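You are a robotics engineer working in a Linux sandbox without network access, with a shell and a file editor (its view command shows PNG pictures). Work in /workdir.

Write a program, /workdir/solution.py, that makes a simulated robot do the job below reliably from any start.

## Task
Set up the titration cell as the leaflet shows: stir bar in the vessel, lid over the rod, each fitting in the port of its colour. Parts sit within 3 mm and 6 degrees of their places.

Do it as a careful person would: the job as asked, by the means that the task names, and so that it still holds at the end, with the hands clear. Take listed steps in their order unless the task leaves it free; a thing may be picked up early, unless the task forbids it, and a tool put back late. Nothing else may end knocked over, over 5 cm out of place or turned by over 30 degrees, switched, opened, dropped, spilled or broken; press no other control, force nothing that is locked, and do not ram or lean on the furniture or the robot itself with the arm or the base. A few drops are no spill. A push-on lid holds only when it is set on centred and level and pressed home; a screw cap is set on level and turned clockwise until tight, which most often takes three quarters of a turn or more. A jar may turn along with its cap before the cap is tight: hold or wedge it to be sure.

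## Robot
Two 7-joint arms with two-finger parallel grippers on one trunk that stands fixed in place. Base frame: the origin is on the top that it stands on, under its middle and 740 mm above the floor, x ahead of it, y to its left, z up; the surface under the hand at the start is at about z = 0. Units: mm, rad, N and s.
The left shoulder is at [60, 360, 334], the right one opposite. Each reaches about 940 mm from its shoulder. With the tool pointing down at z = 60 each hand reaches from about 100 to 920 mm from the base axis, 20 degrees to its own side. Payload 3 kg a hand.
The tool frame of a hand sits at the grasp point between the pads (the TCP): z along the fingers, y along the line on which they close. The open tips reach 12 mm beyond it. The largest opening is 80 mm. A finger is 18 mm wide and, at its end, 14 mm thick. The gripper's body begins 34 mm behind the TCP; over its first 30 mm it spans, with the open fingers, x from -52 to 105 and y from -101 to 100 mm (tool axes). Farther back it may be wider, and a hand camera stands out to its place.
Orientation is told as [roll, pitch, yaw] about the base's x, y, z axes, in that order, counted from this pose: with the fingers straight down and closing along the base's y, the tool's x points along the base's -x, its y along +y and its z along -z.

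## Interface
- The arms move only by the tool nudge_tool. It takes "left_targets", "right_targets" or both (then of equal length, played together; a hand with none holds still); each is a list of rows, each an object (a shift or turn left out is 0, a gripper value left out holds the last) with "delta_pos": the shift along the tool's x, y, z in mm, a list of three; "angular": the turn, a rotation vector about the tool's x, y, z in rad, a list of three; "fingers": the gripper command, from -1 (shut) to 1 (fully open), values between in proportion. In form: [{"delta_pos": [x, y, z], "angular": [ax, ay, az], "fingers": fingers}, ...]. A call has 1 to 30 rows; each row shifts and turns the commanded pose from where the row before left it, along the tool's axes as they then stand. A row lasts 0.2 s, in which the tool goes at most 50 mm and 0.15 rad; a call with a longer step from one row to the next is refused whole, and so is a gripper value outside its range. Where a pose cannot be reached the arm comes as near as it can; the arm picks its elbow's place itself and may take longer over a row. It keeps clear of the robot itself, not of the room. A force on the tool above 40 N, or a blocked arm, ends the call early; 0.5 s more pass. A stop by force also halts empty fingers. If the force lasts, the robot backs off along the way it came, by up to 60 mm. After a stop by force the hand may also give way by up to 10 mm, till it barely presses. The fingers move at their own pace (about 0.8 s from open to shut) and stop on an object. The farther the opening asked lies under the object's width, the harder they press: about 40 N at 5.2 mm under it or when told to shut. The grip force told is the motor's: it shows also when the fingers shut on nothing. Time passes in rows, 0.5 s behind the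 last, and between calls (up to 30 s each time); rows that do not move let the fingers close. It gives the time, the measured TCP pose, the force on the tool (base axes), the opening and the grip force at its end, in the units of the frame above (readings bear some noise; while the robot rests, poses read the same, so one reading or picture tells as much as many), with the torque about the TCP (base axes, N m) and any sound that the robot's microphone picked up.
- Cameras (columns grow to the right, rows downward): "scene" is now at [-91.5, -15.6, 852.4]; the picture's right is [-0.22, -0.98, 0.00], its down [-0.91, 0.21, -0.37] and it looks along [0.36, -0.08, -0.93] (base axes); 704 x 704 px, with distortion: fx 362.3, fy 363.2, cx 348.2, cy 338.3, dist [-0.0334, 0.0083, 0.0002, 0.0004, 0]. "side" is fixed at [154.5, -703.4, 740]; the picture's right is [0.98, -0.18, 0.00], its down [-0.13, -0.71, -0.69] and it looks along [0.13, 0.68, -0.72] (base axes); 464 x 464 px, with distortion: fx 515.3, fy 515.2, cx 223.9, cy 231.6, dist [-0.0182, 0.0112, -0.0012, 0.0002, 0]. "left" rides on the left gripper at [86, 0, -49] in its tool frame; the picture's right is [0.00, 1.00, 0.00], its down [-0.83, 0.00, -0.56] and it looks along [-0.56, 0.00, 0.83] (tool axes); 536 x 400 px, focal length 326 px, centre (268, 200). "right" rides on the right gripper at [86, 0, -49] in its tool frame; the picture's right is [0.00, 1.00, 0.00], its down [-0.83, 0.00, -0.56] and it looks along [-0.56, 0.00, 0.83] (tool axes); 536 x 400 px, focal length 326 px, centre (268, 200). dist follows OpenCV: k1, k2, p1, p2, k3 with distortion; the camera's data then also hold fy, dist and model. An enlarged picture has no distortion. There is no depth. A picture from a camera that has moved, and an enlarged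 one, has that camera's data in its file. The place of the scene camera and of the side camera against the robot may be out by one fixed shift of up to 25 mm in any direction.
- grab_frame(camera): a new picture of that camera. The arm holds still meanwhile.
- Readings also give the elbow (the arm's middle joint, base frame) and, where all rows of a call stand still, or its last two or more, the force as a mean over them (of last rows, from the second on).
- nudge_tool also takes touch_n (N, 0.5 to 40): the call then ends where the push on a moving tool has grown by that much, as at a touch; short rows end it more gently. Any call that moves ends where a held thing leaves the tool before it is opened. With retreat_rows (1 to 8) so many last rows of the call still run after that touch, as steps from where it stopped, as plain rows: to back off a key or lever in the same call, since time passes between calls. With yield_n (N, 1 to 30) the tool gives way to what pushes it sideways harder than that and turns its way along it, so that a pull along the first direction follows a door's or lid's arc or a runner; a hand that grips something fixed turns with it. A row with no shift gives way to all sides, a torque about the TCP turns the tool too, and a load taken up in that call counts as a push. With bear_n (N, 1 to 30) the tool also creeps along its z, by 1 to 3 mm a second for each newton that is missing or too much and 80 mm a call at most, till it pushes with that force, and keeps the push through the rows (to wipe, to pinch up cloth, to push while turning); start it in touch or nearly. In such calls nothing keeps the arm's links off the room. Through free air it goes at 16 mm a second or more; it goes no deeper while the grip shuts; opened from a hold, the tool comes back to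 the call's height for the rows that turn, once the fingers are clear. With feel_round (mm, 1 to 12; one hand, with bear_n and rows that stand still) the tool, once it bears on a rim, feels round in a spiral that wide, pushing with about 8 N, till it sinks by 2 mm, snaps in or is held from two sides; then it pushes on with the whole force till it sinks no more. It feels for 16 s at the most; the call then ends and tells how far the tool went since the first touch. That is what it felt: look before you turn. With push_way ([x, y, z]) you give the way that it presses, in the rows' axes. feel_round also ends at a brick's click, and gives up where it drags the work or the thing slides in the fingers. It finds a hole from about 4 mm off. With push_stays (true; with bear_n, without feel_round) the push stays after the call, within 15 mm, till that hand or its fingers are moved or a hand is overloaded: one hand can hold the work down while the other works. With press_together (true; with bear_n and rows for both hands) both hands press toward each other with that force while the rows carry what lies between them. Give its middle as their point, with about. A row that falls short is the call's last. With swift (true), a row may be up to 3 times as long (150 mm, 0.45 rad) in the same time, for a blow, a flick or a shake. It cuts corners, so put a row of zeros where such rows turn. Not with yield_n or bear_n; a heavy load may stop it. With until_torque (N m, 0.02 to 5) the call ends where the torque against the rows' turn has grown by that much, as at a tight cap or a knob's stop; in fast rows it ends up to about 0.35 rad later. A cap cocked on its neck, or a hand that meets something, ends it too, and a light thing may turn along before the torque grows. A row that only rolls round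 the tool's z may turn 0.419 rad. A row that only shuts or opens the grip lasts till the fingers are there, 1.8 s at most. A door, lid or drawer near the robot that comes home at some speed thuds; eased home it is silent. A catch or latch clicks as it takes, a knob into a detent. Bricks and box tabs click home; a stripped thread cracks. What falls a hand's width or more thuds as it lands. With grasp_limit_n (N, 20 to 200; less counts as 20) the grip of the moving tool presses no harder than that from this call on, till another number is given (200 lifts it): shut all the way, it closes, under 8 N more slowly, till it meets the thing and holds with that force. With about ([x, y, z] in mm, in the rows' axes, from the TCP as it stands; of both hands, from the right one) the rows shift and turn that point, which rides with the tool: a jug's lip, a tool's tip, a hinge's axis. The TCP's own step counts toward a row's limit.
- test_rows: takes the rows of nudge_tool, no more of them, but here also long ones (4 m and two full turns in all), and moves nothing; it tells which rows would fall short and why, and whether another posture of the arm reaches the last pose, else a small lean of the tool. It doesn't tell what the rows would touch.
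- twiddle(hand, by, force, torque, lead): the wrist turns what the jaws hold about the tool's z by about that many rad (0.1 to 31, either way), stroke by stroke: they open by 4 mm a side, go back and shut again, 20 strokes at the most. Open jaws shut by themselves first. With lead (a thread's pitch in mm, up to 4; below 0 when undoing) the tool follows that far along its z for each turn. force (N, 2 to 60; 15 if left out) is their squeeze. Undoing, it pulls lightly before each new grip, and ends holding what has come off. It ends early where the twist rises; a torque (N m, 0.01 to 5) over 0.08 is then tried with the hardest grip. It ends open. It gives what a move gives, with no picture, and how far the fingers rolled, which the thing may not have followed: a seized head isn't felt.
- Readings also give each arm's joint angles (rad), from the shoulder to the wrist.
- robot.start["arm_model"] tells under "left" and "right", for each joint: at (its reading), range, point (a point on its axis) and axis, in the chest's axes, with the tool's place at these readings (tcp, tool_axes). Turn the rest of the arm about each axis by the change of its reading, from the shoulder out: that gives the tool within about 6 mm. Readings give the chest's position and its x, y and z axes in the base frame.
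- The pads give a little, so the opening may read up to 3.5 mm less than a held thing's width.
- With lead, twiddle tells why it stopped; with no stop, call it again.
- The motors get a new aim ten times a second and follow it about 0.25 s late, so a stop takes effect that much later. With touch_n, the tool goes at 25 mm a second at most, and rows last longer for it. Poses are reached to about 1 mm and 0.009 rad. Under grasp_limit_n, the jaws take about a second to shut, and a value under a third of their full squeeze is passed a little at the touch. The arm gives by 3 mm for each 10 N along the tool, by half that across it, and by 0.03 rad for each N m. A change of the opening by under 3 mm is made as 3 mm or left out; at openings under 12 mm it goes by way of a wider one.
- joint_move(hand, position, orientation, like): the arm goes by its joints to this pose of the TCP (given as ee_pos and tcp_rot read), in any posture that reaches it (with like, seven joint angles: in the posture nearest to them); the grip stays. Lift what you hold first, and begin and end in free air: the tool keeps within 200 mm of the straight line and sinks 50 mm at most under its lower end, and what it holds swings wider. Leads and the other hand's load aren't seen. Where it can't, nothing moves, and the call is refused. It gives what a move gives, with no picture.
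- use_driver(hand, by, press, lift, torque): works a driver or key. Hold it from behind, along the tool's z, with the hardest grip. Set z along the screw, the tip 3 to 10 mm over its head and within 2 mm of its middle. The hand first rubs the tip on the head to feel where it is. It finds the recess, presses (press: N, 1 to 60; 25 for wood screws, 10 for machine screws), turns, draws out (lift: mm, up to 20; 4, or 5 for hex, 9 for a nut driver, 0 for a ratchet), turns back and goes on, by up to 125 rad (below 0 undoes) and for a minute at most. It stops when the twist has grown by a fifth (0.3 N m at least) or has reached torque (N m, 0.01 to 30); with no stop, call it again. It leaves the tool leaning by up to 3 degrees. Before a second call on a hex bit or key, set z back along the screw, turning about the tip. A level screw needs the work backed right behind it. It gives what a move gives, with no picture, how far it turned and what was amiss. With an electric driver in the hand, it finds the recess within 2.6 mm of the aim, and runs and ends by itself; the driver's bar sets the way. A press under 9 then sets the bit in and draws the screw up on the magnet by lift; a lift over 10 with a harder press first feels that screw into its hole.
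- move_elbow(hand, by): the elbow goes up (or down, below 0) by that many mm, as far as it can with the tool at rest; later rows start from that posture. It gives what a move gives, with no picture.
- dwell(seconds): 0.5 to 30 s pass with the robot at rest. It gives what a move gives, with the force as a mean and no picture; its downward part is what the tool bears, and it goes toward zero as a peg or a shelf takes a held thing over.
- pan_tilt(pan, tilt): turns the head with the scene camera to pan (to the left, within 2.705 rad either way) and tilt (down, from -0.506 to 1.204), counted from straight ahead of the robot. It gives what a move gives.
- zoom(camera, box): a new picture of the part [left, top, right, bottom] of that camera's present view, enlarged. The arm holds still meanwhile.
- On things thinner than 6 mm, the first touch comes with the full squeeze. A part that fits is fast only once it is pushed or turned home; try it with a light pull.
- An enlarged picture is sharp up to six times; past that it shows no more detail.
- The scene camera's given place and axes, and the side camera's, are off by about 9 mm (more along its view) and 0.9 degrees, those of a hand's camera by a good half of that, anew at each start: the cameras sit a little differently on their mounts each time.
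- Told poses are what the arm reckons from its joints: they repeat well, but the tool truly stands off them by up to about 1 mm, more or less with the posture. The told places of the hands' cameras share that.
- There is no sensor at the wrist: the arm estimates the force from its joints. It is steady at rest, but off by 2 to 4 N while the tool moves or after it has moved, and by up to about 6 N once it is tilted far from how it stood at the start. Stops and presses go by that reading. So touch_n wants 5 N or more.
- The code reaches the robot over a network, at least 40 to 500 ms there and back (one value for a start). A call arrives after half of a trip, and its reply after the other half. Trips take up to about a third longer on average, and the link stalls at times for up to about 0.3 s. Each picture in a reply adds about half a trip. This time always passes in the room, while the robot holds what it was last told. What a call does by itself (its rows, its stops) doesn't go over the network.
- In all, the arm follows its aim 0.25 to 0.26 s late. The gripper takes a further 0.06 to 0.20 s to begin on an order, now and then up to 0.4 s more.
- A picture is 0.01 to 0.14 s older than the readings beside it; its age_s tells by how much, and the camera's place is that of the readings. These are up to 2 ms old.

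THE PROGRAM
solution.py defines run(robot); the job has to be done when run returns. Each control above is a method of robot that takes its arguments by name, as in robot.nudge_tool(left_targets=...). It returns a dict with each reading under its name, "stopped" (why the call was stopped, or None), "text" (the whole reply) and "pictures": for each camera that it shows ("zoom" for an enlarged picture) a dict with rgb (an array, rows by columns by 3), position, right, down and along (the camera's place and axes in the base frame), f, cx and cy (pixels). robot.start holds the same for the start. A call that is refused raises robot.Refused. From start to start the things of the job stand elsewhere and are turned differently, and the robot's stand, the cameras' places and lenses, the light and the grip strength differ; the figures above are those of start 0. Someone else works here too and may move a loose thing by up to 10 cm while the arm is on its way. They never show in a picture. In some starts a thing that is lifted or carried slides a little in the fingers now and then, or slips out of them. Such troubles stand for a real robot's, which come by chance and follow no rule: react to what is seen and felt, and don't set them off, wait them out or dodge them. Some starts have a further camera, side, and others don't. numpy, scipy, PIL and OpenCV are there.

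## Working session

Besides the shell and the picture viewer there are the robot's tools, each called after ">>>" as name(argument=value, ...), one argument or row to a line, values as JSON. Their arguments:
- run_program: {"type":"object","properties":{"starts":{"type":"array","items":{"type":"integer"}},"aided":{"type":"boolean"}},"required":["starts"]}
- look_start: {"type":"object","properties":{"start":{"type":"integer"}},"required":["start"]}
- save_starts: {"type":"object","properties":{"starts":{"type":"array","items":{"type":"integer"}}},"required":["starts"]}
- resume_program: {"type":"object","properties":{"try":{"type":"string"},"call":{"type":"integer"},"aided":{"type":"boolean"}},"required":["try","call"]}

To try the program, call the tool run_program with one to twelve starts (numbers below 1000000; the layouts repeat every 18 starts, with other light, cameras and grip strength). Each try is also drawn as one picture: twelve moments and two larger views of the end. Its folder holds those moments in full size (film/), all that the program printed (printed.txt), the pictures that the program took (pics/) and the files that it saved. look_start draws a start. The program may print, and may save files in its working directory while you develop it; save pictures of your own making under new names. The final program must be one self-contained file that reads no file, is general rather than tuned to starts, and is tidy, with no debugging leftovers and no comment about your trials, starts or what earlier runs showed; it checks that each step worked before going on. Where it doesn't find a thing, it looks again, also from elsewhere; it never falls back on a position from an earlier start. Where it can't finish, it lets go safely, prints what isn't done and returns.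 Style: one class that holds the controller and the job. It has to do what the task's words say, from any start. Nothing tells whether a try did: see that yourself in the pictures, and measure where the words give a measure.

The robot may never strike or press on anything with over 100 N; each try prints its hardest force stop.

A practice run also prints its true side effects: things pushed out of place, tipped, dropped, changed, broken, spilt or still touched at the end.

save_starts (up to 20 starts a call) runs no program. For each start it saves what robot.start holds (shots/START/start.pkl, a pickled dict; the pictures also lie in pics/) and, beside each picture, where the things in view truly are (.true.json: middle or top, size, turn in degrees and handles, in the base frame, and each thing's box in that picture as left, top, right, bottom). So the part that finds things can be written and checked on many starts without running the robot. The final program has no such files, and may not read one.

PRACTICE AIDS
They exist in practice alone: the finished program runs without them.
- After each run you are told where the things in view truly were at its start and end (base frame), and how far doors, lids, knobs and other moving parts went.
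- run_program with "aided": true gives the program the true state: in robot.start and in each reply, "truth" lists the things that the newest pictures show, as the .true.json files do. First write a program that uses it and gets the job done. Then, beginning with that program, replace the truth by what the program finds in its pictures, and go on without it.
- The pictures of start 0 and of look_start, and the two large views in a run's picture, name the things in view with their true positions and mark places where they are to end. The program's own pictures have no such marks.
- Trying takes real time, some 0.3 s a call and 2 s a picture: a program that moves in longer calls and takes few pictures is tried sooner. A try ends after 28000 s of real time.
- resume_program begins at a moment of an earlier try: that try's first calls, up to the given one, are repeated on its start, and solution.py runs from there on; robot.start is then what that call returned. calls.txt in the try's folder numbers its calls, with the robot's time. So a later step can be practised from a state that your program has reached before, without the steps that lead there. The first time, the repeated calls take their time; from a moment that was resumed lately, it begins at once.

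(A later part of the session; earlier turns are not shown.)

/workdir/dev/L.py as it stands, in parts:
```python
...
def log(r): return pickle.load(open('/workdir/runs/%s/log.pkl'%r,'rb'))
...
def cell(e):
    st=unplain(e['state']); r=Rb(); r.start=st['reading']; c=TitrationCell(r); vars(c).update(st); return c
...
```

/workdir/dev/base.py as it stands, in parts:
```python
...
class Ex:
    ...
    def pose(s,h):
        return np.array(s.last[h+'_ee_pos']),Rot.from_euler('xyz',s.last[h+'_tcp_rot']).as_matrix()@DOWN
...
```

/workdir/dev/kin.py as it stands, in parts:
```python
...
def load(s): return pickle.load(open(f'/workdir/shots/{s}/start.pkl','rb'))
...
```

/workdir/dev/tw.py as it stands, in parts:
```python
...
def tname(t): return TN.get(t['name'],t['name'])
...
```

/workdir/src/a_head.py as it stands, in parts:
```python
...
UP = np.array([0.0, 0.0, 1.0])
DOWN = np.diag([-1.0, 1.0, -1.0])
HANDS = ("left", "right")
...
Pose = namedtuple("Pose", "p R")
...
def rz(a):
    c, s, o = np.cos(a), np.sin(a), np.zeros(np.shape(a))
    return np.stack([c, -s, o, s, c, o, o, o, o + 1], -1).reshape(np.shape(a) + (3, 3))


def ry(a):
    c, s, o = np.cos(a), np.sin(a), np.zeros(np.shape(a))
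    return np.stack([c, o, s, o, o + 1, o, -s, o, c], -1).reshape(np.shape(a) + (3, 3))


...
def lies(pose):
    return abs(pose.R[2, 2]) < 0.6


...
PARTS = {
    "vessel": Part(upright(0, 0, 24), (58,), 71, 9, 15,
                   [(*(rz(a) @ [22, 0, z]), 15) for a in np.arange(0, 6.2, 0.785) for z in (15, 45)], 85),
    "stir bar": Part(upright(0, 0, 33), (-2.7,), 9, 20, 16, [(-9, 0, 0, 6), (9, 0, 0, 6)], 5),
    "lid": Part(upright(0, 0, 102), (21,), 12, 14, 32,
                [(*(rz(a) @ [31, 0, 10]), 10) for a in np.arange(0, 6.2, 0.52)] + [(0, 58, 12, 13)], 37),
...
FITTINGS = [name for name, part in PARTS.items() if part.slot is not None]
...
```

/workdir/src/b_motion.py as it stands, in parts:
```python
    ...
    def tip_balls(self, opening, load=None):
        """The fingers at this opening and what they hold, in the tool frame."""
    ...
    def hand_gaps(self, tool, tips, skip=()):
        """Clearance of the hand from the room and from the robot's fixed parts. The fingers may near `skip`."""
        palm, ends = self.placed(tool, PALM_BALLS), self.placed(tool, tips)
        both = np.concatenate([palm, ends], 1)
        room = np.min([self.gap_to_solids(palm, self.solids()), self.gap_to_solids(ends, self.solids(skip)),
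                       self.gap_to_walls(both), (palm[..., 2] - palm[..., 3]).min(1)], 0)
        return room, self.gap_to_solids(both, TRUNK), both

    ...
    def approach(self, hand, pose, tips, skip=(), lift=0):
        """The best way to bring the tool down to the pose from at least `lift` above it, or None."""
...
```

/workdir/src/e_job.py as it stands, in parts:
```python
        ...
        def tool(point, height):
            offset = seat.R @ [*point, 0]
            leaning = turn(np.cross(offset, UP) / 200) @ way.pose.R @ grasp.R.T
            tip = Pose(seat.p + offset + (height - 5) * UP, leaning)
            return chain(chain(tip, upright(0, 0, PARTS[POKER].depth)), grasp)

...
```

>>> run_program(
  starts=[140,141,142,143,144,145,146,147],
  aided=true,
)

```text
start 140: the program ran to its end; ended at 997 s after 514 calls; force stops 0; side effects: none; picture: runs/027_start140/film.png
truly, at the start (base frame, mm): cell stand middle [174.0, 198.0, 70.0], turned -130.0 degrees; titration vessel middle [317.0, 423.0, 43.0], turned -172.0 degrees; long stir bar middle [469.0, 370.0, 5.0], turned 71.0 degrees; cell lid middle [352.0, 293.0, 19.0], turned -95.0 degrees; electrode sleeve middle [275.0, 16.0, 98.0], turned -75.0 degrees; glass electrode middle [316.0, -139.0, 79.0], turned -75.0 degrees; dosing tip middle [296.0, -61.0, 81.0], turned -75.0 degrees; temperature probe middle [306.0, -100.0, 83.0], turned -75.0 degrees; drying tube middle [327.0, -177.0, 117.0], turned -75.0 degrees; port stopper middle [286.0, -23.0, 107.0], turned -75.0 degrees; leaflet middle [622.0, 150.0, 133.0], turned -90.0 degrees; fitting holder middle [301.0, -81.0, 49.0], turned -75.0 degrees; keeper disc middle [418.0, -325.0, 12.0], turned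 -90.0 degrees
truly, at the end (base frame, mm): cell stand middle [174.0, 198.0, 70.0], turned -130.0 degrees; titration vessel middle [165.0, 206.0, 67.0], turned 103.0 degrees; long stir bar middle [166.0, 207.0, 33.0], turned 50.0 degrees; cell lid middle [177.0, 196.0, 121.0], turned -131.0 degrees; electrode sleeve middle [232.0, 103.0, 12.0], turned -38.0 degrees; glass electrode middle [420.0, 77.0, 8.0], turned -25.0 degrees; dosing tip middle [335.0, 150.0, 7.0], turned 44.0 degrees; temperature probe middle [155.0, 182.0, 107.0], turned 60.0 degrees; drying tube middle [263.0, 159.0, 8.0], turned -69.0 degrees; port stopper middle [251.0, 95.0, 8.0], turned -55.0 degrees
vess:4 slee:ere to be seen stop:ke the stopper temp:4 dosi:the dosing tip dryi:he drying tube elec: the electrode
The sleeve is not in place.
The stopper is not in place.
The dosing tip is not in place.
The drying tube is not in place.
The electrode is not in place.
t 996.8 calls 514 pics 137 cpu 268

start 141: the program ran to its end; ended at 203 s after 91 calls; force stops 0; side effects: none; picture: runs/027_start141/film.png
truly, at the start (base frame, mm): cell stand middle [414.0, 196.0, 70.0], turned -54.0 degrees; titration vessel middle [209.0, 253.0, 43.0], turned 2.0 degrees; long stir bar middle [466.0, 422.0, 5.0], turned -20.0 degrees; cell lid middle [133.0, 490.0, 19.0], turned 119.0 degrees; electrode sleeve middle [224.0, 116.0, 98.0], turned -84.0 degrees; glass electrode middle [239.0, -43.0, 79.0], turned -84.0 degrees; dosing tip middle [232.0, 36.0, 81.0], turned -84.0 degrees; temperature probe middle [235.0, -3.0, 83.0], turned -84.0 degrees; drying tube middle [243.0, -83.0, 117.0], turned -84.0 degrees; port stopper middle [228.0, 76.0, 107.0], turned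 -84.0 degrees; leaflet middle [622.0, 250.0, 133.0], turned -90.0 degrees; fitting holder middle [233.0, 17.0, 49.0], turned -84.0 degrees
truly, at the end (base frame, mm): cell stand middle [414.0, 196.0, 70.0], turned -54.0 degrees; titration vessel middle [311.0, 165.0, 36.0], turned 34.0 degrees; long stir bar middle [466.0, 422.0, 5.0], turned -20.0 degrees; cell lid middle [133.0, 490.0, 19.0], turned 119.0 degrees; electrode sleeve middle [224.0, 116.0, 98.0], turned -84.0 degrees; glass electrode middle [239.0, -43.0, 79.0], turned -84.0 degrees; dosing tip middle [232.0, 36.0, 81.0], turned -84.0 degrees; temperature probe middle [235.0, -3.0, 83.0], turned -84.0 degrees; drying tube middle [243.0, -83.0, 117.0], turned -84.0 degrees; port stopper middle [228.0, 76.0, 107.0], turned -84.0 degrees
vess:ake the vessel
The vessel is not in place.
The stir bar is not in place.
The lid is not in place.
The sleeve is not in place.
The stopper is not in place.
The temperature probe is not in place.
The dosing tip is not in place.
The drying tube is not in place.
The electrode is not in place.
t 203.4 calls 91 pics 30 cpu 82

start 142: the program ran to its end; ended at 1138 s after 593 calls; force stops 0; side effects: none; picture: runs/027_start142/film.png
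truly, at the start (base frame, mm): cell stand middle [268.0, 165.0, 70.0], turned -173.0 degrees; titration vessel middle [121.0, -131.0, 43.0], turned -135.0 degrees; long stir bar middle [90.0, 192.0, 5.0], turned 55.0 degrees; cell lid middle [248.0, 411.0, 19.0], turned -93.0 degrees; electrode sleeve middle [235.0, -38.0, 98.0], turned -71.0 degrees; glass electrode middle [288.0, -189.0, 79.0], turned -71.0 degrees; dosing tip middle [261.0, -114.0, 81.0], turned -71.0 degrees; temperature probe middle [274.0, -151.0, 83.0], turned -71.0 degrees; drying tube middle [301.0, -227.0, 117.0], turned -71.0 degrees; port stopper middle [248.0, -76.0, 107.0], turned -71.0 degrees; leaflet middle [518.0, -104.0, 133.0], turned -96.0 degrees
truly, at the end (base frame, mm): cell stand middle [268.0, 165.0, 70.0], turned -173.0 degrees; titration vessel middle [266.0, 177.0, 67.0], turned -57.0 degrees; long stir bar middle [267.0, 177.0, 33.0], turned 7.0 degrees; cell lid middle [268.0, 162.0, 121.0], turned -174.0 degrees; electrode sleeve middle [251.0, 22.0, 12.0], turned -65.0 degrees; glass electrode middle [288.0, -189.0, 79.0], turned -71.0 degrees; dosing tip middle [298.0, 150.0, 128.0], turned 90.0 degrees; temperature probe middle [331.0, -177.0, 9.0], turned -135.0 degrees; drying tube middle [341.0, -86.0, 37.0], turned -61.0 degrees; port stopper middle [260.0, 101.0, 52.0], turned -52.0 degrees
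vess:4 slee:ere to be seen stop:ere to be seen temp:perature probe dosi:ere to be seen dryi:ere to be seen
The sleeve is not in place.
The stopper is not in place.
The temperature probe is not in place.
The dosing tip is not in place.
The drying tube is not in place.
The electrode is not in place.
t 1138.4 calls 593 pics 194 cpu 354

start 143: the program ran to its end; ended at 275 s after 116 calls; force stops 0; side effects: none; picture: runs/027_start143/film.png
truly, at the start (base frame, mm): cell stand middle [190.0, 75.0, 70.0], turned 61.0 degrees; titration vessel middle [107.0, 225.0, 43.0], turned 105.0 degrees; long stir bar middle [213.0, 266.0, 5.0], turned 70.0 degrees; cell lid middle [374.0, 142.0, 19.0], turned 154.0 degrees; electrode sleeve middle [346.0, -23.0, 98.0], turned -68.0 degrees; glass electrode middle [405.0, -172.0, 79.0], turned -68.0 degrees; dosing tip middle [375.0, -97.0, 81.0], turned -68.0 degrees; temperature probe middle [390.0, -135.0, 83.0], turned -68.0 degrees; drying tube middle [419.0, -209.0, 117.0], turned -68.0 degrees; port stopper middle [361.0, -60.0, 107.0], turned -68.0 degrees; leaflet middle [596.0, 51.0, 133.0], turned -88.0 degrees; leaflet middle [622.0, -590.0, 133.0], turned -90.0 degrees; keeper disc middle [418.0, -425.0, 12.0], turned -90.0 degrees; fitting holder middle [383.0, -116.0, 49.0], turned -68.0 degrees
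truly, at the end (base frame, mm): cell stand middle [190.0, 75.0, 70.0], turned 61.0 degrees; titration vessel middle [436.0, 604.0, 36.0], turned 71.0 degrees; long stir bar middle [213.0, 266.0, 5.0], turned 70.0 degrees; cell lid middle [374.0, 142.0, 19.0], turned 154.0 degrees; electrode sleeve middle [346.0, -23.0, 98.0], turned -68.0 degrees; glass electrode middle [405.0, -172.0, 79.0], turned -68.0 degrees; dosing tip middle [375.0, -97.0, 81.0], turned -68.0 degrees; temperature probe middle [390.0, -135.0, 83.0], turned -68.0 degrees; drying tube middle [419.0, -209.0, 117.0], turned -68.0 degrees; port stopper middle [361.0, -60.0, 107.0], turned -68.0 degrees
vess:ere to be seen
The vessel is not in place.
The stir bar is not in place.
The lid is not in place.
The sleeve is not in place.
The stopper is not in place.
The temperature probe is not in place.
The dosing tip is not in place.
The drying tube is not in place.
The electrode is not in place.
t 275.1 calls 116 pics 35 cpu 89

start 144: the program ran to its end; ended at 1086 s after 546 calls; force stops 0; side effects: none; picture: runs/027_start144/film.png
truly, at the start (base frame, mm): cell stand middle [249.0, -35.0, 70.0], turned -105.0 degrees; titration vessel middle [397.0, 10.0, 43.0], turned 157.0 degrees; long stir bar middle [457.0, 176.0, 5.0], turned -100.0 degrees; cell lid middle [146.0, 184.0, 19.0], turned -161.0 degrees; electrode sleeve middle [214.0, -216.0, 98.0], turned -69.0 degrees; glass electrode middle [270.0, -366.0, 79.0], turned -69.0 degrees; dosing tip middle [242.0, -291.0, 81.0], turned -69.0 degrees; temperature probe middle [256.0, -328.0, 83.0], turned -69.0 degrees; drying tube middle [285.0, -403.0, 117.0], turned -69.0 degrees; port stopper middle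 [228.0, -254.0, 107.0], turned -69.0 degrees; leaflet middle [580.0, -74.0, 133.0], turned -87.0 degrees; leaflet middle [621.0, -690.0, 133.0], turned -90.0 degrees; keeper disc middle [418.0, -525.0, 12.0], turned -90.0 degrees; slotted carrier middle [273.0, -525.0, 18.0], turned -90.0 degrees; fitting holder middle [249.0, -310.0, 49.0], turned -69.0 degrees
truly, at the end (base frame, mm): cell stand middle [249.0, -35.0, 70.0], turned -105.0 degrees; titration vessel middle [237.0, -32.0, 67.0], turned -1.0 degrees; long stir bar middle [234.0, -32.0, 33.0], turned -104.0 degrees; cell lid middle [251.0, -36.0, 121.0], turned -105.0 degrees; electrode sleeve middle [238.0, -159.0, 12.0], turned -34.0 degrees; glass electrode middle [451.0, -304.0, 7.0], turned 144.0 degrees; dosing tip middle [314.0, -118.0, 7.0], turned -9.0 degrees; temperature probe middle [238.0, -58.0, 107.0], turned 101.0 degrees; drying tube middle [49.0, -28.0, 8.0], turned 150.0 degrees; port stopper middle [171.0, -171.0, 8.0], turned -50.0 degrees
vess:5 slee:ere to be seen stop:ke the stopper temp:10 dosi:the dosing tip dryi:he drying tube elec: the electrode
The sleeve is not in place.
The stopper is not in place.
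The dosing tip is not in place.
The drying tube is not in place.
The electrode is not in place.
t 1086.0 calls 546 pics 154 cpu 246

start 145: the program ran to its end; ended at 1310 s after 699 calls; force stops 0; side effects: none; picture: runs/027_start145/film.png
truly, at the start (base frame, mm): cell stand middle [402.0, 312.0, 70.0], turned -121.0 degrees; titration vessel middle [202.0, 300.0, 43.0], turned 165.0 degrees; long stir bar middle [508.0, 554.0, 5.0], turned 59.0 degrees; cell lid middle [281.0, 499.0, 19.0], turned 119.0 degrees; electrode sleeve middle [198.0, 148.0, 98.0], turned -104.0 degrees; glass electrode middle [159.0, -8.0, 79.0], turned -104.0 degrees; dosing tip middle [178.0, 70.0, 81.0], turned -104.0 degrees; temperature probe middle [168.0, 31.0, 83.0], turned -104.0 degrees; drying tube middle [149.0, -46.0, 117.0], turned -104.0 degrees; port stopper middle [188.0, 109.0, 107.0], turned -104.0 degrees; leaflet middle [613.0, 223.0, 133.0], turned -88.0 degrees; keeper disc middle [418.0, -225.0, 12.0], turned -90.0 degrees; fitting holder middle [173.0, 51.0, 49.0], turned -104.0 degrees; slotted carrier middle [273.0, -225.0, 18.0], turned -90.0 degrees
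truly, at the end (base frame, mm): cell stand middle [402.0, 312.0, 70.0], turned -121.0 degrees; titration vessel middle [391.0, 319.0, 67.0], turned 24.0 degrees; long stir bar middle [391.0, 317.0, 33.0], turned 57.0 degrees; cell lid middle [404.0, 311.0, 121.0], turned -121.0 degrees; electrode sleeve middle [230.0, 281.0, 12.0], turned -172.0 degrees; glass electrode middle [158.0, -7.0, 79.0], turned 5.0 degrees; dosing tip middle [321.0, 253.0, 7.0], turned -121.0 degrees; temperature probe middle [289.0, 203.0, 7.0], turned -26.0 degrees; drying tube middle [381.0, 342.0, 140.0], turned 106.0 degrees; port stopper middle [322.0, 271.0, 8.0], turned -106.0 degrees
vess:4 slee:ere to be seen stop:ke the stopper temp:perature probe dosi:the dosing tip dryi:4 elec:into its place
The sleeve is not in place.
The stopper is not in place.
The temperature probe is not in place.
The dosing tip is not in place.
The electrode is not in place.
t 1310.3 calls 699 pics 186 cpu 280

start 146: the program ran to its end; ended at 848 s after 431 calls; force stops 0; side effects: none; picture: runs/027_start146/film.png
truly, at the start (base frame, mm): cell stand middle [336.0, 75.0, 70.0], turned -73.0 degrees; titration vessel middle [371.0, -78.0, 43.0], turned 58.0 degrees; long stir bar middle [394.0, 236.0, 5.0], turned 91.0 degrees; cell lid middle [172.0, 237.0, 19.0], turned 21.0 degrees; electrode sleeve middle [246.0, -73.0, 98.0], turned -110.0 degrees; glass electrode middle [191.0, -224.0, 79.0], turned -110.0 degrees; dosing tip middle [219.0, -149.0, 81.0], turned -110.0 degrees; temperature probe middle [205.0, -186.0, 83.0], turned -110.0 degrees; drying tube middle [178.0, -262.0, 117.0], turned -110.0 degrees; port stopper middle [232.0, -111.0, 107.0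], turned -110.0 degrees; leaflet middle [599.0, -128.0, 133.0], turned -91.0 degrees; fitting holder middle [212.0, -168.0, 49.0], turned -110.0 degrees; keeper disc middle [418.0, -525.0, 12.0], turned -90.0 degrees
truly, at the end (base frame, mm): cell stand middle [336.0, 75.0, 70.0], turned -73.0 degrees; titration vessel middle [325.0, 71.0, 67.0], turned 149.0 degrees; long stir bar middle [325.0, 71.0, 33.0], turned 108.0 degrees; cell lid middle [339.0, 76.0, 121.0], turned -72.0 degrees; electrode sleeve middle [321.0, -33.0, 12.0], turned 74.0 degrees; glass electrode middle [482.0, -214.0, 8.0], turned -163.0 degrees; dosing tip middle [324.0, 96.0, 105.0], turned 10.0 degrees; temperature probe middle [76.0, -176.0, 7.0], turned -43.0 degrees; drying tube middle [475.0, -269.0, 8.0], turned 6.0 degrees; port stopper middle [298.0, -50.0, 8.0], turned 26.0 degrees
vess:3 slee:ere to be seen stop:ke the stopper temp:perature probe dosi:7 dryi:ere to be seen elec: the electrode
The sleeve is not in place.
The stopper is not in place.
The temperature probe is not in place.
The drying tube is not in place.
The electrode is not in place.
t 847.7 calls 431 pics 137 cpu 210

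start 147: the program ran to its end; ended at 857 s after 505 calls; force stops 0; side effects: none; picture: runs/027_start147/film.png
truly, at the start (base frame, mm): cell stand middle [400.0, -61.0, 70.0], turned -156.0 degrees; titration vessel middle [416.0, 239.0, 43.0], turned 66.0 degrees; long stir bar middle [195.0, 210.0, 5.0], turned 20.0 degrees; cell lid middle [190.0, 405.0, 19.0], turned 175.0 degrees; electrode sleeve middle [170.0, 42.0, 98.0], turned -87.0 degrees; glass electrode middle [179.0, -117.0, 79.0], turned -87.0 degrees; dosing tip middle [174.0, -37.0, 81.0], turned -87.0 degrees; temperature probe middle [176.0, -77.0, 83.0], turned -87.0 degrees; drying tube middle [181.0, -157.0, 117.0], turned -87.0 degrees; port stopper middle [172.0, 3.0, 107.0], turned -87.0 degrees; leaflet middle [618.0, 78.0, 133.0], turned -92.0 degrees; keeper disc middle [418.0, -425.0, 12.0], turned -90.0 degrees; slotted carrier middle [273.0, -425.0, 18.0], turned -90.0 degrees; leaflet middle [622.0, -590.0, 133.0], turned -90.0 degrees; fitting holder middle [175.0, -57.0, 49.0], turned -87.0 degrees
truly, at the end (base frame, mm): cell stand middle [400.0, -61.0, 70.0], turned -156.0 degrees; titration vessel middle [396.0, -51.0, 67.0], turned 2.0 degrees; long stir bar middle [395.0, -50.0, 33.0], turned 24.0 degrees; cell lid middle [402.0, -63.0, 121.0], turned -156.0 degrees; electrode sleeve middle [235.0, -123.0, 11.0], turned -134.0 degrees; glass electrode middle [224.0, -66.0, 14.0], turned -127.0 degrees; dosing tip middle [512.0, -159.0, 7.0], turned -173.0 degrees; temperature probe middle [276.0, -106.0, 7.0], turned 151.0 degrees; drying tube middle [327.0, -86.0, 37.0], turned -93.0 degrees; port stopper middle [232.0, -163.0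, 8.0], turned -180.0 degrees
vess:3 slee:ake the sleeve stop:ke the stopper temp:perature probe dosi:the dosing tip dryi:ere to be seen elec: the electrode
The sleeve is not in place.
The stopper is not in place.
The temperature probe is not in place.
The dosing tip is not in place.
The drying tube is not in place.
The electrode is not in place.
t 857.3 calls 505 pics 133 cpu 208
```

```bash
cd /workdir/runs; for s in 140 141 143 144 145 146 147; do echo == $s; grep -v "^search\|^bar \|LET GO\|is not where it was" 027_start$s/rig.txt | cut -c1-130; done
```

```text
== 140
calib stand False [0. 0.]
calib holder True [ 0.55 -0.43]
sleeve: the sleeve is nowhere to be seen 261
found stopper [263.  95.   7.] pitch -0.1 (array([-0.4, -0.4, -0.6]), 91) call 300
stopper: no arm can take the stopper 300
found temperature probe [381.  22.   7.] pitch -0.0 (array([ 0.6, -0.3,  0.1]), 90) call 342
plan H 0.45 blind c13
found dosing tip [311. 138.   7.] pitch -0.1 (array([ 0. ,  0.3, -0.2]), 90) call 428
dosing tip: no arm can take the dosing tip 428
found drying tube [248. 153.   8.] pitch 0.1 (array([-15.3,  -5.6,  -0.2]), 90) call 469
drying tube: no arm can take the drying tube 469
found electrode [420.  78.   7.] pitch 0.3 (array([ 0.2,  0.6, -0.5]), 89) call 511
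electrode: no arm can take the electrode 511
== 141
found vessel [311. 166.  35.] pitch 0.1 (array([ 0.4,  0.5, -0.5]), 90) call 89
vessel: no arm can take the vessel 89
== 143
vessel: the vessel is nowhere to be seen 114
== 144
found vessel [284. 158.  36.] pitch 0.2 (array([-0.7, -0.3, -0.3]), 90) call 84
plan H 0.30  c12
plan H 0.30  c14
sleeve: the sleeve is nowhere to be seen 284
found stopper [ 170. -171.    7.] pitch -0.2 (array([-1.4, -0. , -1. ]), 91) call 323
stopper: no arm can take the stopper 323
temperature probe: the temperature probe slipped out of the fingers 333
found temperature probe [ 358. -102.    7.] pitch 0.0 (array([-1.3, -0.3,  0.2]), 90) call 368
plan H 0.30  c8
slid temperature probe False [ 2.4 -0.2  4.9] [ 0. 31.  0.] call 384
lower temperature probe 2 False call 392
temperature probe: the temperature probe does not go down into its place 393
lower temperature probe 2 False call 401
temperature probe: the temperature probe does not go down into its place 402
slid temperature probe False [-0.1  0.3  1.9] [-0.  5. -0.] call 407
lower temperature probe 2 False call 410
temperature probe: the temperature probe does not go down into its place 411
lower temperature probe 2 False call 419
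temperature probe: the temperature probe does not go down into its place 420
lower temperature probe 2 False call 428
temperature probe: the temperature probe does not go down into its place 429
slid temperature probe False [-3.8 -0.   5. ] [0. 0. 0.] call 432
found dosing tip [ 314. -119.    7.] pitch -0.1 (array([-0.3, -0.6,  0.1]), 90) call 473
dosing tip: no arm can take the dosing tip 473
found drying tube [ 49. -27.   7.] pitch -0.0 (array([-0.4,  0.7, -0.6]), 90) call 508
drying tube: no arm can take the drying tube 508
found electrode [ 451. -303.    7.] pitch 0.4 (array([0.2, 1.2, 0.1]), 89) call 544
electrode: no arm can take the electrode 544
== 145
vessel: the fingers cannot come down beside the vessel 65
vessel: the fingers cannot come down beside the vessel 74
stir bar: the grip on the stir bar failed 125
sleeve: the sleeve is nowhere to be seen 277
found stopper [322. 271.   7.] pitch -0.1 (array([-0.2, -0.2, -0.6]), 91) call 315
stopper: no arm can take the stopper 315
found temperature probe [285. 194.   8.] pitch 0.0 (array([-0.8, -0.1,  0.5]), 90) call 353
temperature probe: no arm can take the temperature probe 353
found dosing tip [307. 232.  11.] pitch -4.6 (array([ 0. ,  0.4, -0.2]), 94) call 390
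dosing tip: no arm can take the dosing tip 390
found drying tube [344.  75.   8.] pitch 0.1 (array([-0.6, -0.4, -0. ]), 90) call 426
plan H 0.30 blind c11
found electrode [358. 201.   9.] pitch -0.3 (array([-0.4, -0.8, -0.5]), 91) call 515
plan H 0.30  c5
electrode: the electrode does not go down into its place 560
electrode: the electrode does not go down into its place 592
electrode: the electrode does not go down into its place 601
electrode: the electrode does not go down into its place 634
electrode: the electrode does not go down into its place 643
electrode: the electrode does not go down into its place 675
electrode: the electrode does not go down into its place 684
== 146
sleeve: the sleeve is nowhere to be seen 196
found stopper [297. -51.   7.] pitch -0.0 (array([ 0.1, -0.1, -0.5]), 91) call 230
stopper: no arm can take the stopper 230
found temperature probe [  75. -177.    7.] pitch -0.1 (array([-0.9, -1.2,  0.1]), 90) call 256
temperature probe: no arm can take the temperature probe 256
found dosing tip [346. -71.   7.] pitch -0.1 (array([ 0.4, -0. ,  0.1]), 90) call 287
plan H 0.30  c5
slid dosing tip False [0.2 0.2 1.2] [ 0. 21.  0.] call 297
slid dosing tip False [-3.5 -0.   2.7] [0. 0. 0.] call 302
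lower dosing tip 2 False call 305
dosing tip: the dosing tip does not go down into its place 306
slid dosing tip False [ 0.2 -0.3 -0.5] [  0. -23.  -0.] call 311
slid dosing tip False [ 0.1 -0.   0.2] [ 0. 15.  0.] call 317
slid dosing tip False [ 0.2  0.2 -0.6] [ -0. -15.   0.] call 322
drying tube: the drying tube is nowhere to be seen 401
found electrode [ 482. -215.    8.] pitch 0.1 (array([-0.4, -1. , -0.5]), 89) call 429
electrode: no arm can take the electrode 429
== 147
lid: the lid slipped out of the fingers 135
slid lid True [0.5 0.3 2.4] [-0. -4.  0.] call 171
found sleeve [317. -53.  10.] pitch 0.0 (array([-0.7, -0.8,  0.4]), 77) call 229
sleeve: no arm can take the sleeve 229
found stopper [ 232. -155.    7.] pitch -0.0 (array([-0.4, -1.1, -0.5]), 91) call 269
stopper: no arm can take the stopper 269
temperature probe: the temperature probe slipped out of the fingers 279
slid temperature probe False [ 0.   0.  18.1] [0. 0. 0.] call 291
temperature probe: it slid in the fingers
found temperature probe [ 275. -105.    7.] pitch -0.0 (array([-0.6,  0.7,  0.3]), 90) call 344
temperature probe: no arm can take the temperature probe 344
found dosing tip [ 510. -160.    7.] pitch -0.1 (array([-1.6, -0.5,  0.2]), 90) call 413
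dosing tip: no arm can take the dosing tip 413
drying tube: the drying tube is nowhere to be seen 469
found electrode [223. -65.  14.] pitch 7.1 (array([-0.8,  0.6, -0.1]), 83) call 503
electrode: no arm can take the electrode 503
```

```bash
cd /workdir/dev; cat > ad1.py <<'E'
from S import *
for d in sorted(glob.glob('/workdir/runs/027*')):
    L=log(os.path.basename(d)); K={}
    for e in L:
        for t in e.get('reply',{}).get('truth',None) or []: K[tname(t)]=t
    print(d[-3:],[(n[:4],K[n]['tilt'],K[n]['centre'][2]) for n in FITTINGS if n in K and K[n]['centre'][2]<60 or K[n]['tilt']>10])
E
OMP_NUM_THREADS=1 python3 ad1.py
```

```text
140 [('slee', 0, 12.0), ('stop', 91, 8.0), ('dosi', 90, 7.0), ('dryi', 90, 8.0), ('elec', 89, 8.0)]
141 []
142 [('slee', 0, 12.0), ('stop', 0, 52.0), ('temp', 92, 9.0), ('dosi', 90, 128.0), ('dryi', 0, 37.0)]
143 []
144 [('slee', 0, 12.0), ('stop', 91, 8.0), ('dosi', 90, 7.0), ('dryi', 90, 8.0), ('elec', 89, 7.0)]
145 [('slee', 180, 12.0), ('stop', 91, 8.0), ('temp', 87, 7.0), ('dosi', 90, 7.0)]
146 [('slee', 180, 12.0), ('stop', 91, 8.0), ('temp', 90, 7.0), ('dryi', 90, 8.0), ('elec', 89, 8.0)]
147 [('slee', 77, 11.0), ('stop', 91, 8.0), ('temp', 90, 7.0), ('dosi', 90, 7.0), ('dryi', 0, 37.0), ('elec', 83, 14.0)]
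```

```bash
cd /workdir/dev; cat > ad2.py <<'E'
from S import *
cases=[]
for d in sorted(glob.glob('/workdir/runs/027*')):
    L=log(os.path.basename(d))
    for l in open(d+'/rig.txt'):
        if l.startswith('found'):
            n=l[6:l.index(' [')]; k=int(l.split()[-1])
            e=next((e for e in L[k:] if 'state' in e),None)
            if e is None: continue
            c=cell(e)
            if n not in c.at or not lies(c.at[n]): continue
            cases.append((d[-3:],n,e['state']))
pickle.dump(cases,open('ad2.pkl','wb')); print(len(cases))
E
cat > ad3.py <<'E'
from S import *
cases=pickle.load(open('ad2.pkl','rb'))
def room(c,n,tool,op):
    tips=c.tip_balls(op); T=Pose(tool.p[None],tool.R[None]); r,o,_=c.hand_gaps(T,tips,{n}); return min(r[0],o[0]+10)
for r,n,st in cases:
    c=cell({'state':st}); c.missed=[]; c.load=dict.fromkeys(HANDS); pose=c.at[n]
    order=list(PARTS); c.done=order[:order.index(n)]; c.loose={n}
    out=[]
    for skews in ((0,),(.4,-.4),(.8,-.8),(1.1,-1.1),(1.57,)):
        best=(-99,); ok=False
        for skew in skews:
          for lean in (0,.3,-.3,.6,-.6,.8,-.8):
            for roll in (0,np.pi):
              for h in ([PARTS[n].tips[0]+12] if n!='vessel' else [45,70]):
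                P=PARTS[n]; at=pose.p+h*pose.R[:,2]; R=rz(np.arctan2(*pose.R[1::-1,2])+skew+roll)@ry(lean)@DOWN
                low=12*np.cos(lean)+9*abs(np.sin(lean)); p=at+UP*(low-min(P.width/2-1.2,8))
                op=min(80,P.width/np.cos(skew)+18*abs(np.tan(skew))+12) if skew<1.5 else 0
                if n=='vessel' and skew: continue
                x=room(c,n,Pose(p,R),op)
                if x>2 and not ok: ok=any(c.approach(hh,Pose(p,R),c.tip_balls(op),{n},60) for hh in HANDS)
                best=max(best,(x,lean))
        out.append('%4.0f%s'%(best[0],'*' if ok else ' '))
    print(r,n[:5],pose.p[:2].round(),*out)
E
export OMP_NUM_THREADS=1; python3 ad2.py; python3 ad3.py
```

```text
23
140 stopp [271.  99.]  -13   -17     1    -9   -12 
140 tempe [393.  29.]   29*   29*   30*   30*   17*
140 dosin [302. 152.]   11*   17*   18*   16*   14*
140 dryin [230. 147.]    1     3*   10*   16*    3 
142 vesse [98. -8.]    4*  -99   -99   -99   -99 
142 tempe [ 343. -187.]  -28   -21   -21   -21   -33 
144 vesse [272. 117.]    4*  -99   -99   -99   -99 
144 stopp [ 177. -165.]  -11    -5     3*    9*    3*
144 tempe [ 352. -115.]   21*   23*   17*   24*   30*
144 dosin [ 311. -135.]   20*   14*    5*    6*   25*
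144 dryin [ 39. -44.]   -1     3*    9*   15*    8*
145 stopp [313. 273.]  -16   -16   -14    -0    -1 
145 tempe [279. 181.]    0     3*   13*   11*   13*
145 dosin [323. 231.]   -5     6*    9*   20*   25*
145 dryin [363.  69.]   32*   32*   27*   20*    8*
145 elect [370. 188.]   27*   30*   31*   31*   31*
146 stopp [293. -43.]  -30    -5     4*   -5    -5 
146 tempe [  65. -188.]    3*   14*   22*   25*    6*
146 dosin [359. -81.]   32*   28*   27*   28*   23*
147 sleev [317. -53.]  -19   -14    -3     1    -8 
147 stopp [ 232. -146.]  -14   -12     0     2     1 
147 tempe [282. -93.]   -8    -5   -10    -3    -8 
147 dosin [ 508. -143.]  -24   -23   -21   -16   -21 
```

```bash
cd /workdir && ls && wc -l src/* final_v1.py && cp final_v1.py solution.py && ls dev | tr '\n' ' '
```

```text
dev
final_v1.py
pics
runs
shots
solution.py
src
src_bak1
src_bak2
src_bak3
start0
v
   296 src/a_head.py
   332 src/b_motion.py
   145 src/c_plan.py
   342 src/d_see.py
   463 src/e_job.py
  1459 final_v1.py
  3037 total
L.py S.py a.txt aa1.py aa2.pkl aa2.py aa3.py ab1.py ab2.py ab3.py ac1.py ac2.py ad1.py ad2.pkl ad2.py ad3.py aided.py b.txt base.py bound.pkl build.py core.py dims.json dims_a.json dims_b.json drop.py e1.py e2.py e3.py e4.py e5.py e6.py e7.py e_job_old.py ed.py fall.py g1.pkl g1.py g2.py geo.py k1.py k2.py k3.py kin.py log.py m1.py mod.py mont.py mounts.pkl mounts_old.pkl o1.py ov.py p1.py p2.py p3.py p4.py p5.py p6.py pall.sh poke.py r1.py r2.py r3.py s1.py s1_0.pkl s1_1.pkl s1r.py s2.py s3.py s3_0.pkl s3_1.pkl s3r.py s4.py s5.py s6.py s6_0.pkl s6_1.pkl s6r.py seek.py st.py st2.py t1.py ta.txt tb.txt tr.py tune.py tw.py u1.py u2.py u3.py u4.py u4a.txt u4b.txt u5.py u6.py u7.py u8.py u9.py v1.py v2.py v3.py w1.py w2.py w3.py w4.py w5.py w6.py watch.py x1.py x1_0.pkl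 x1_1.pkl x1r.py x2.py x3.py y1.py y2.py y3.py y4.py y5.py y6.py y7.py z1.py z2.py z3.py z4.py z5.py z6.py 
```

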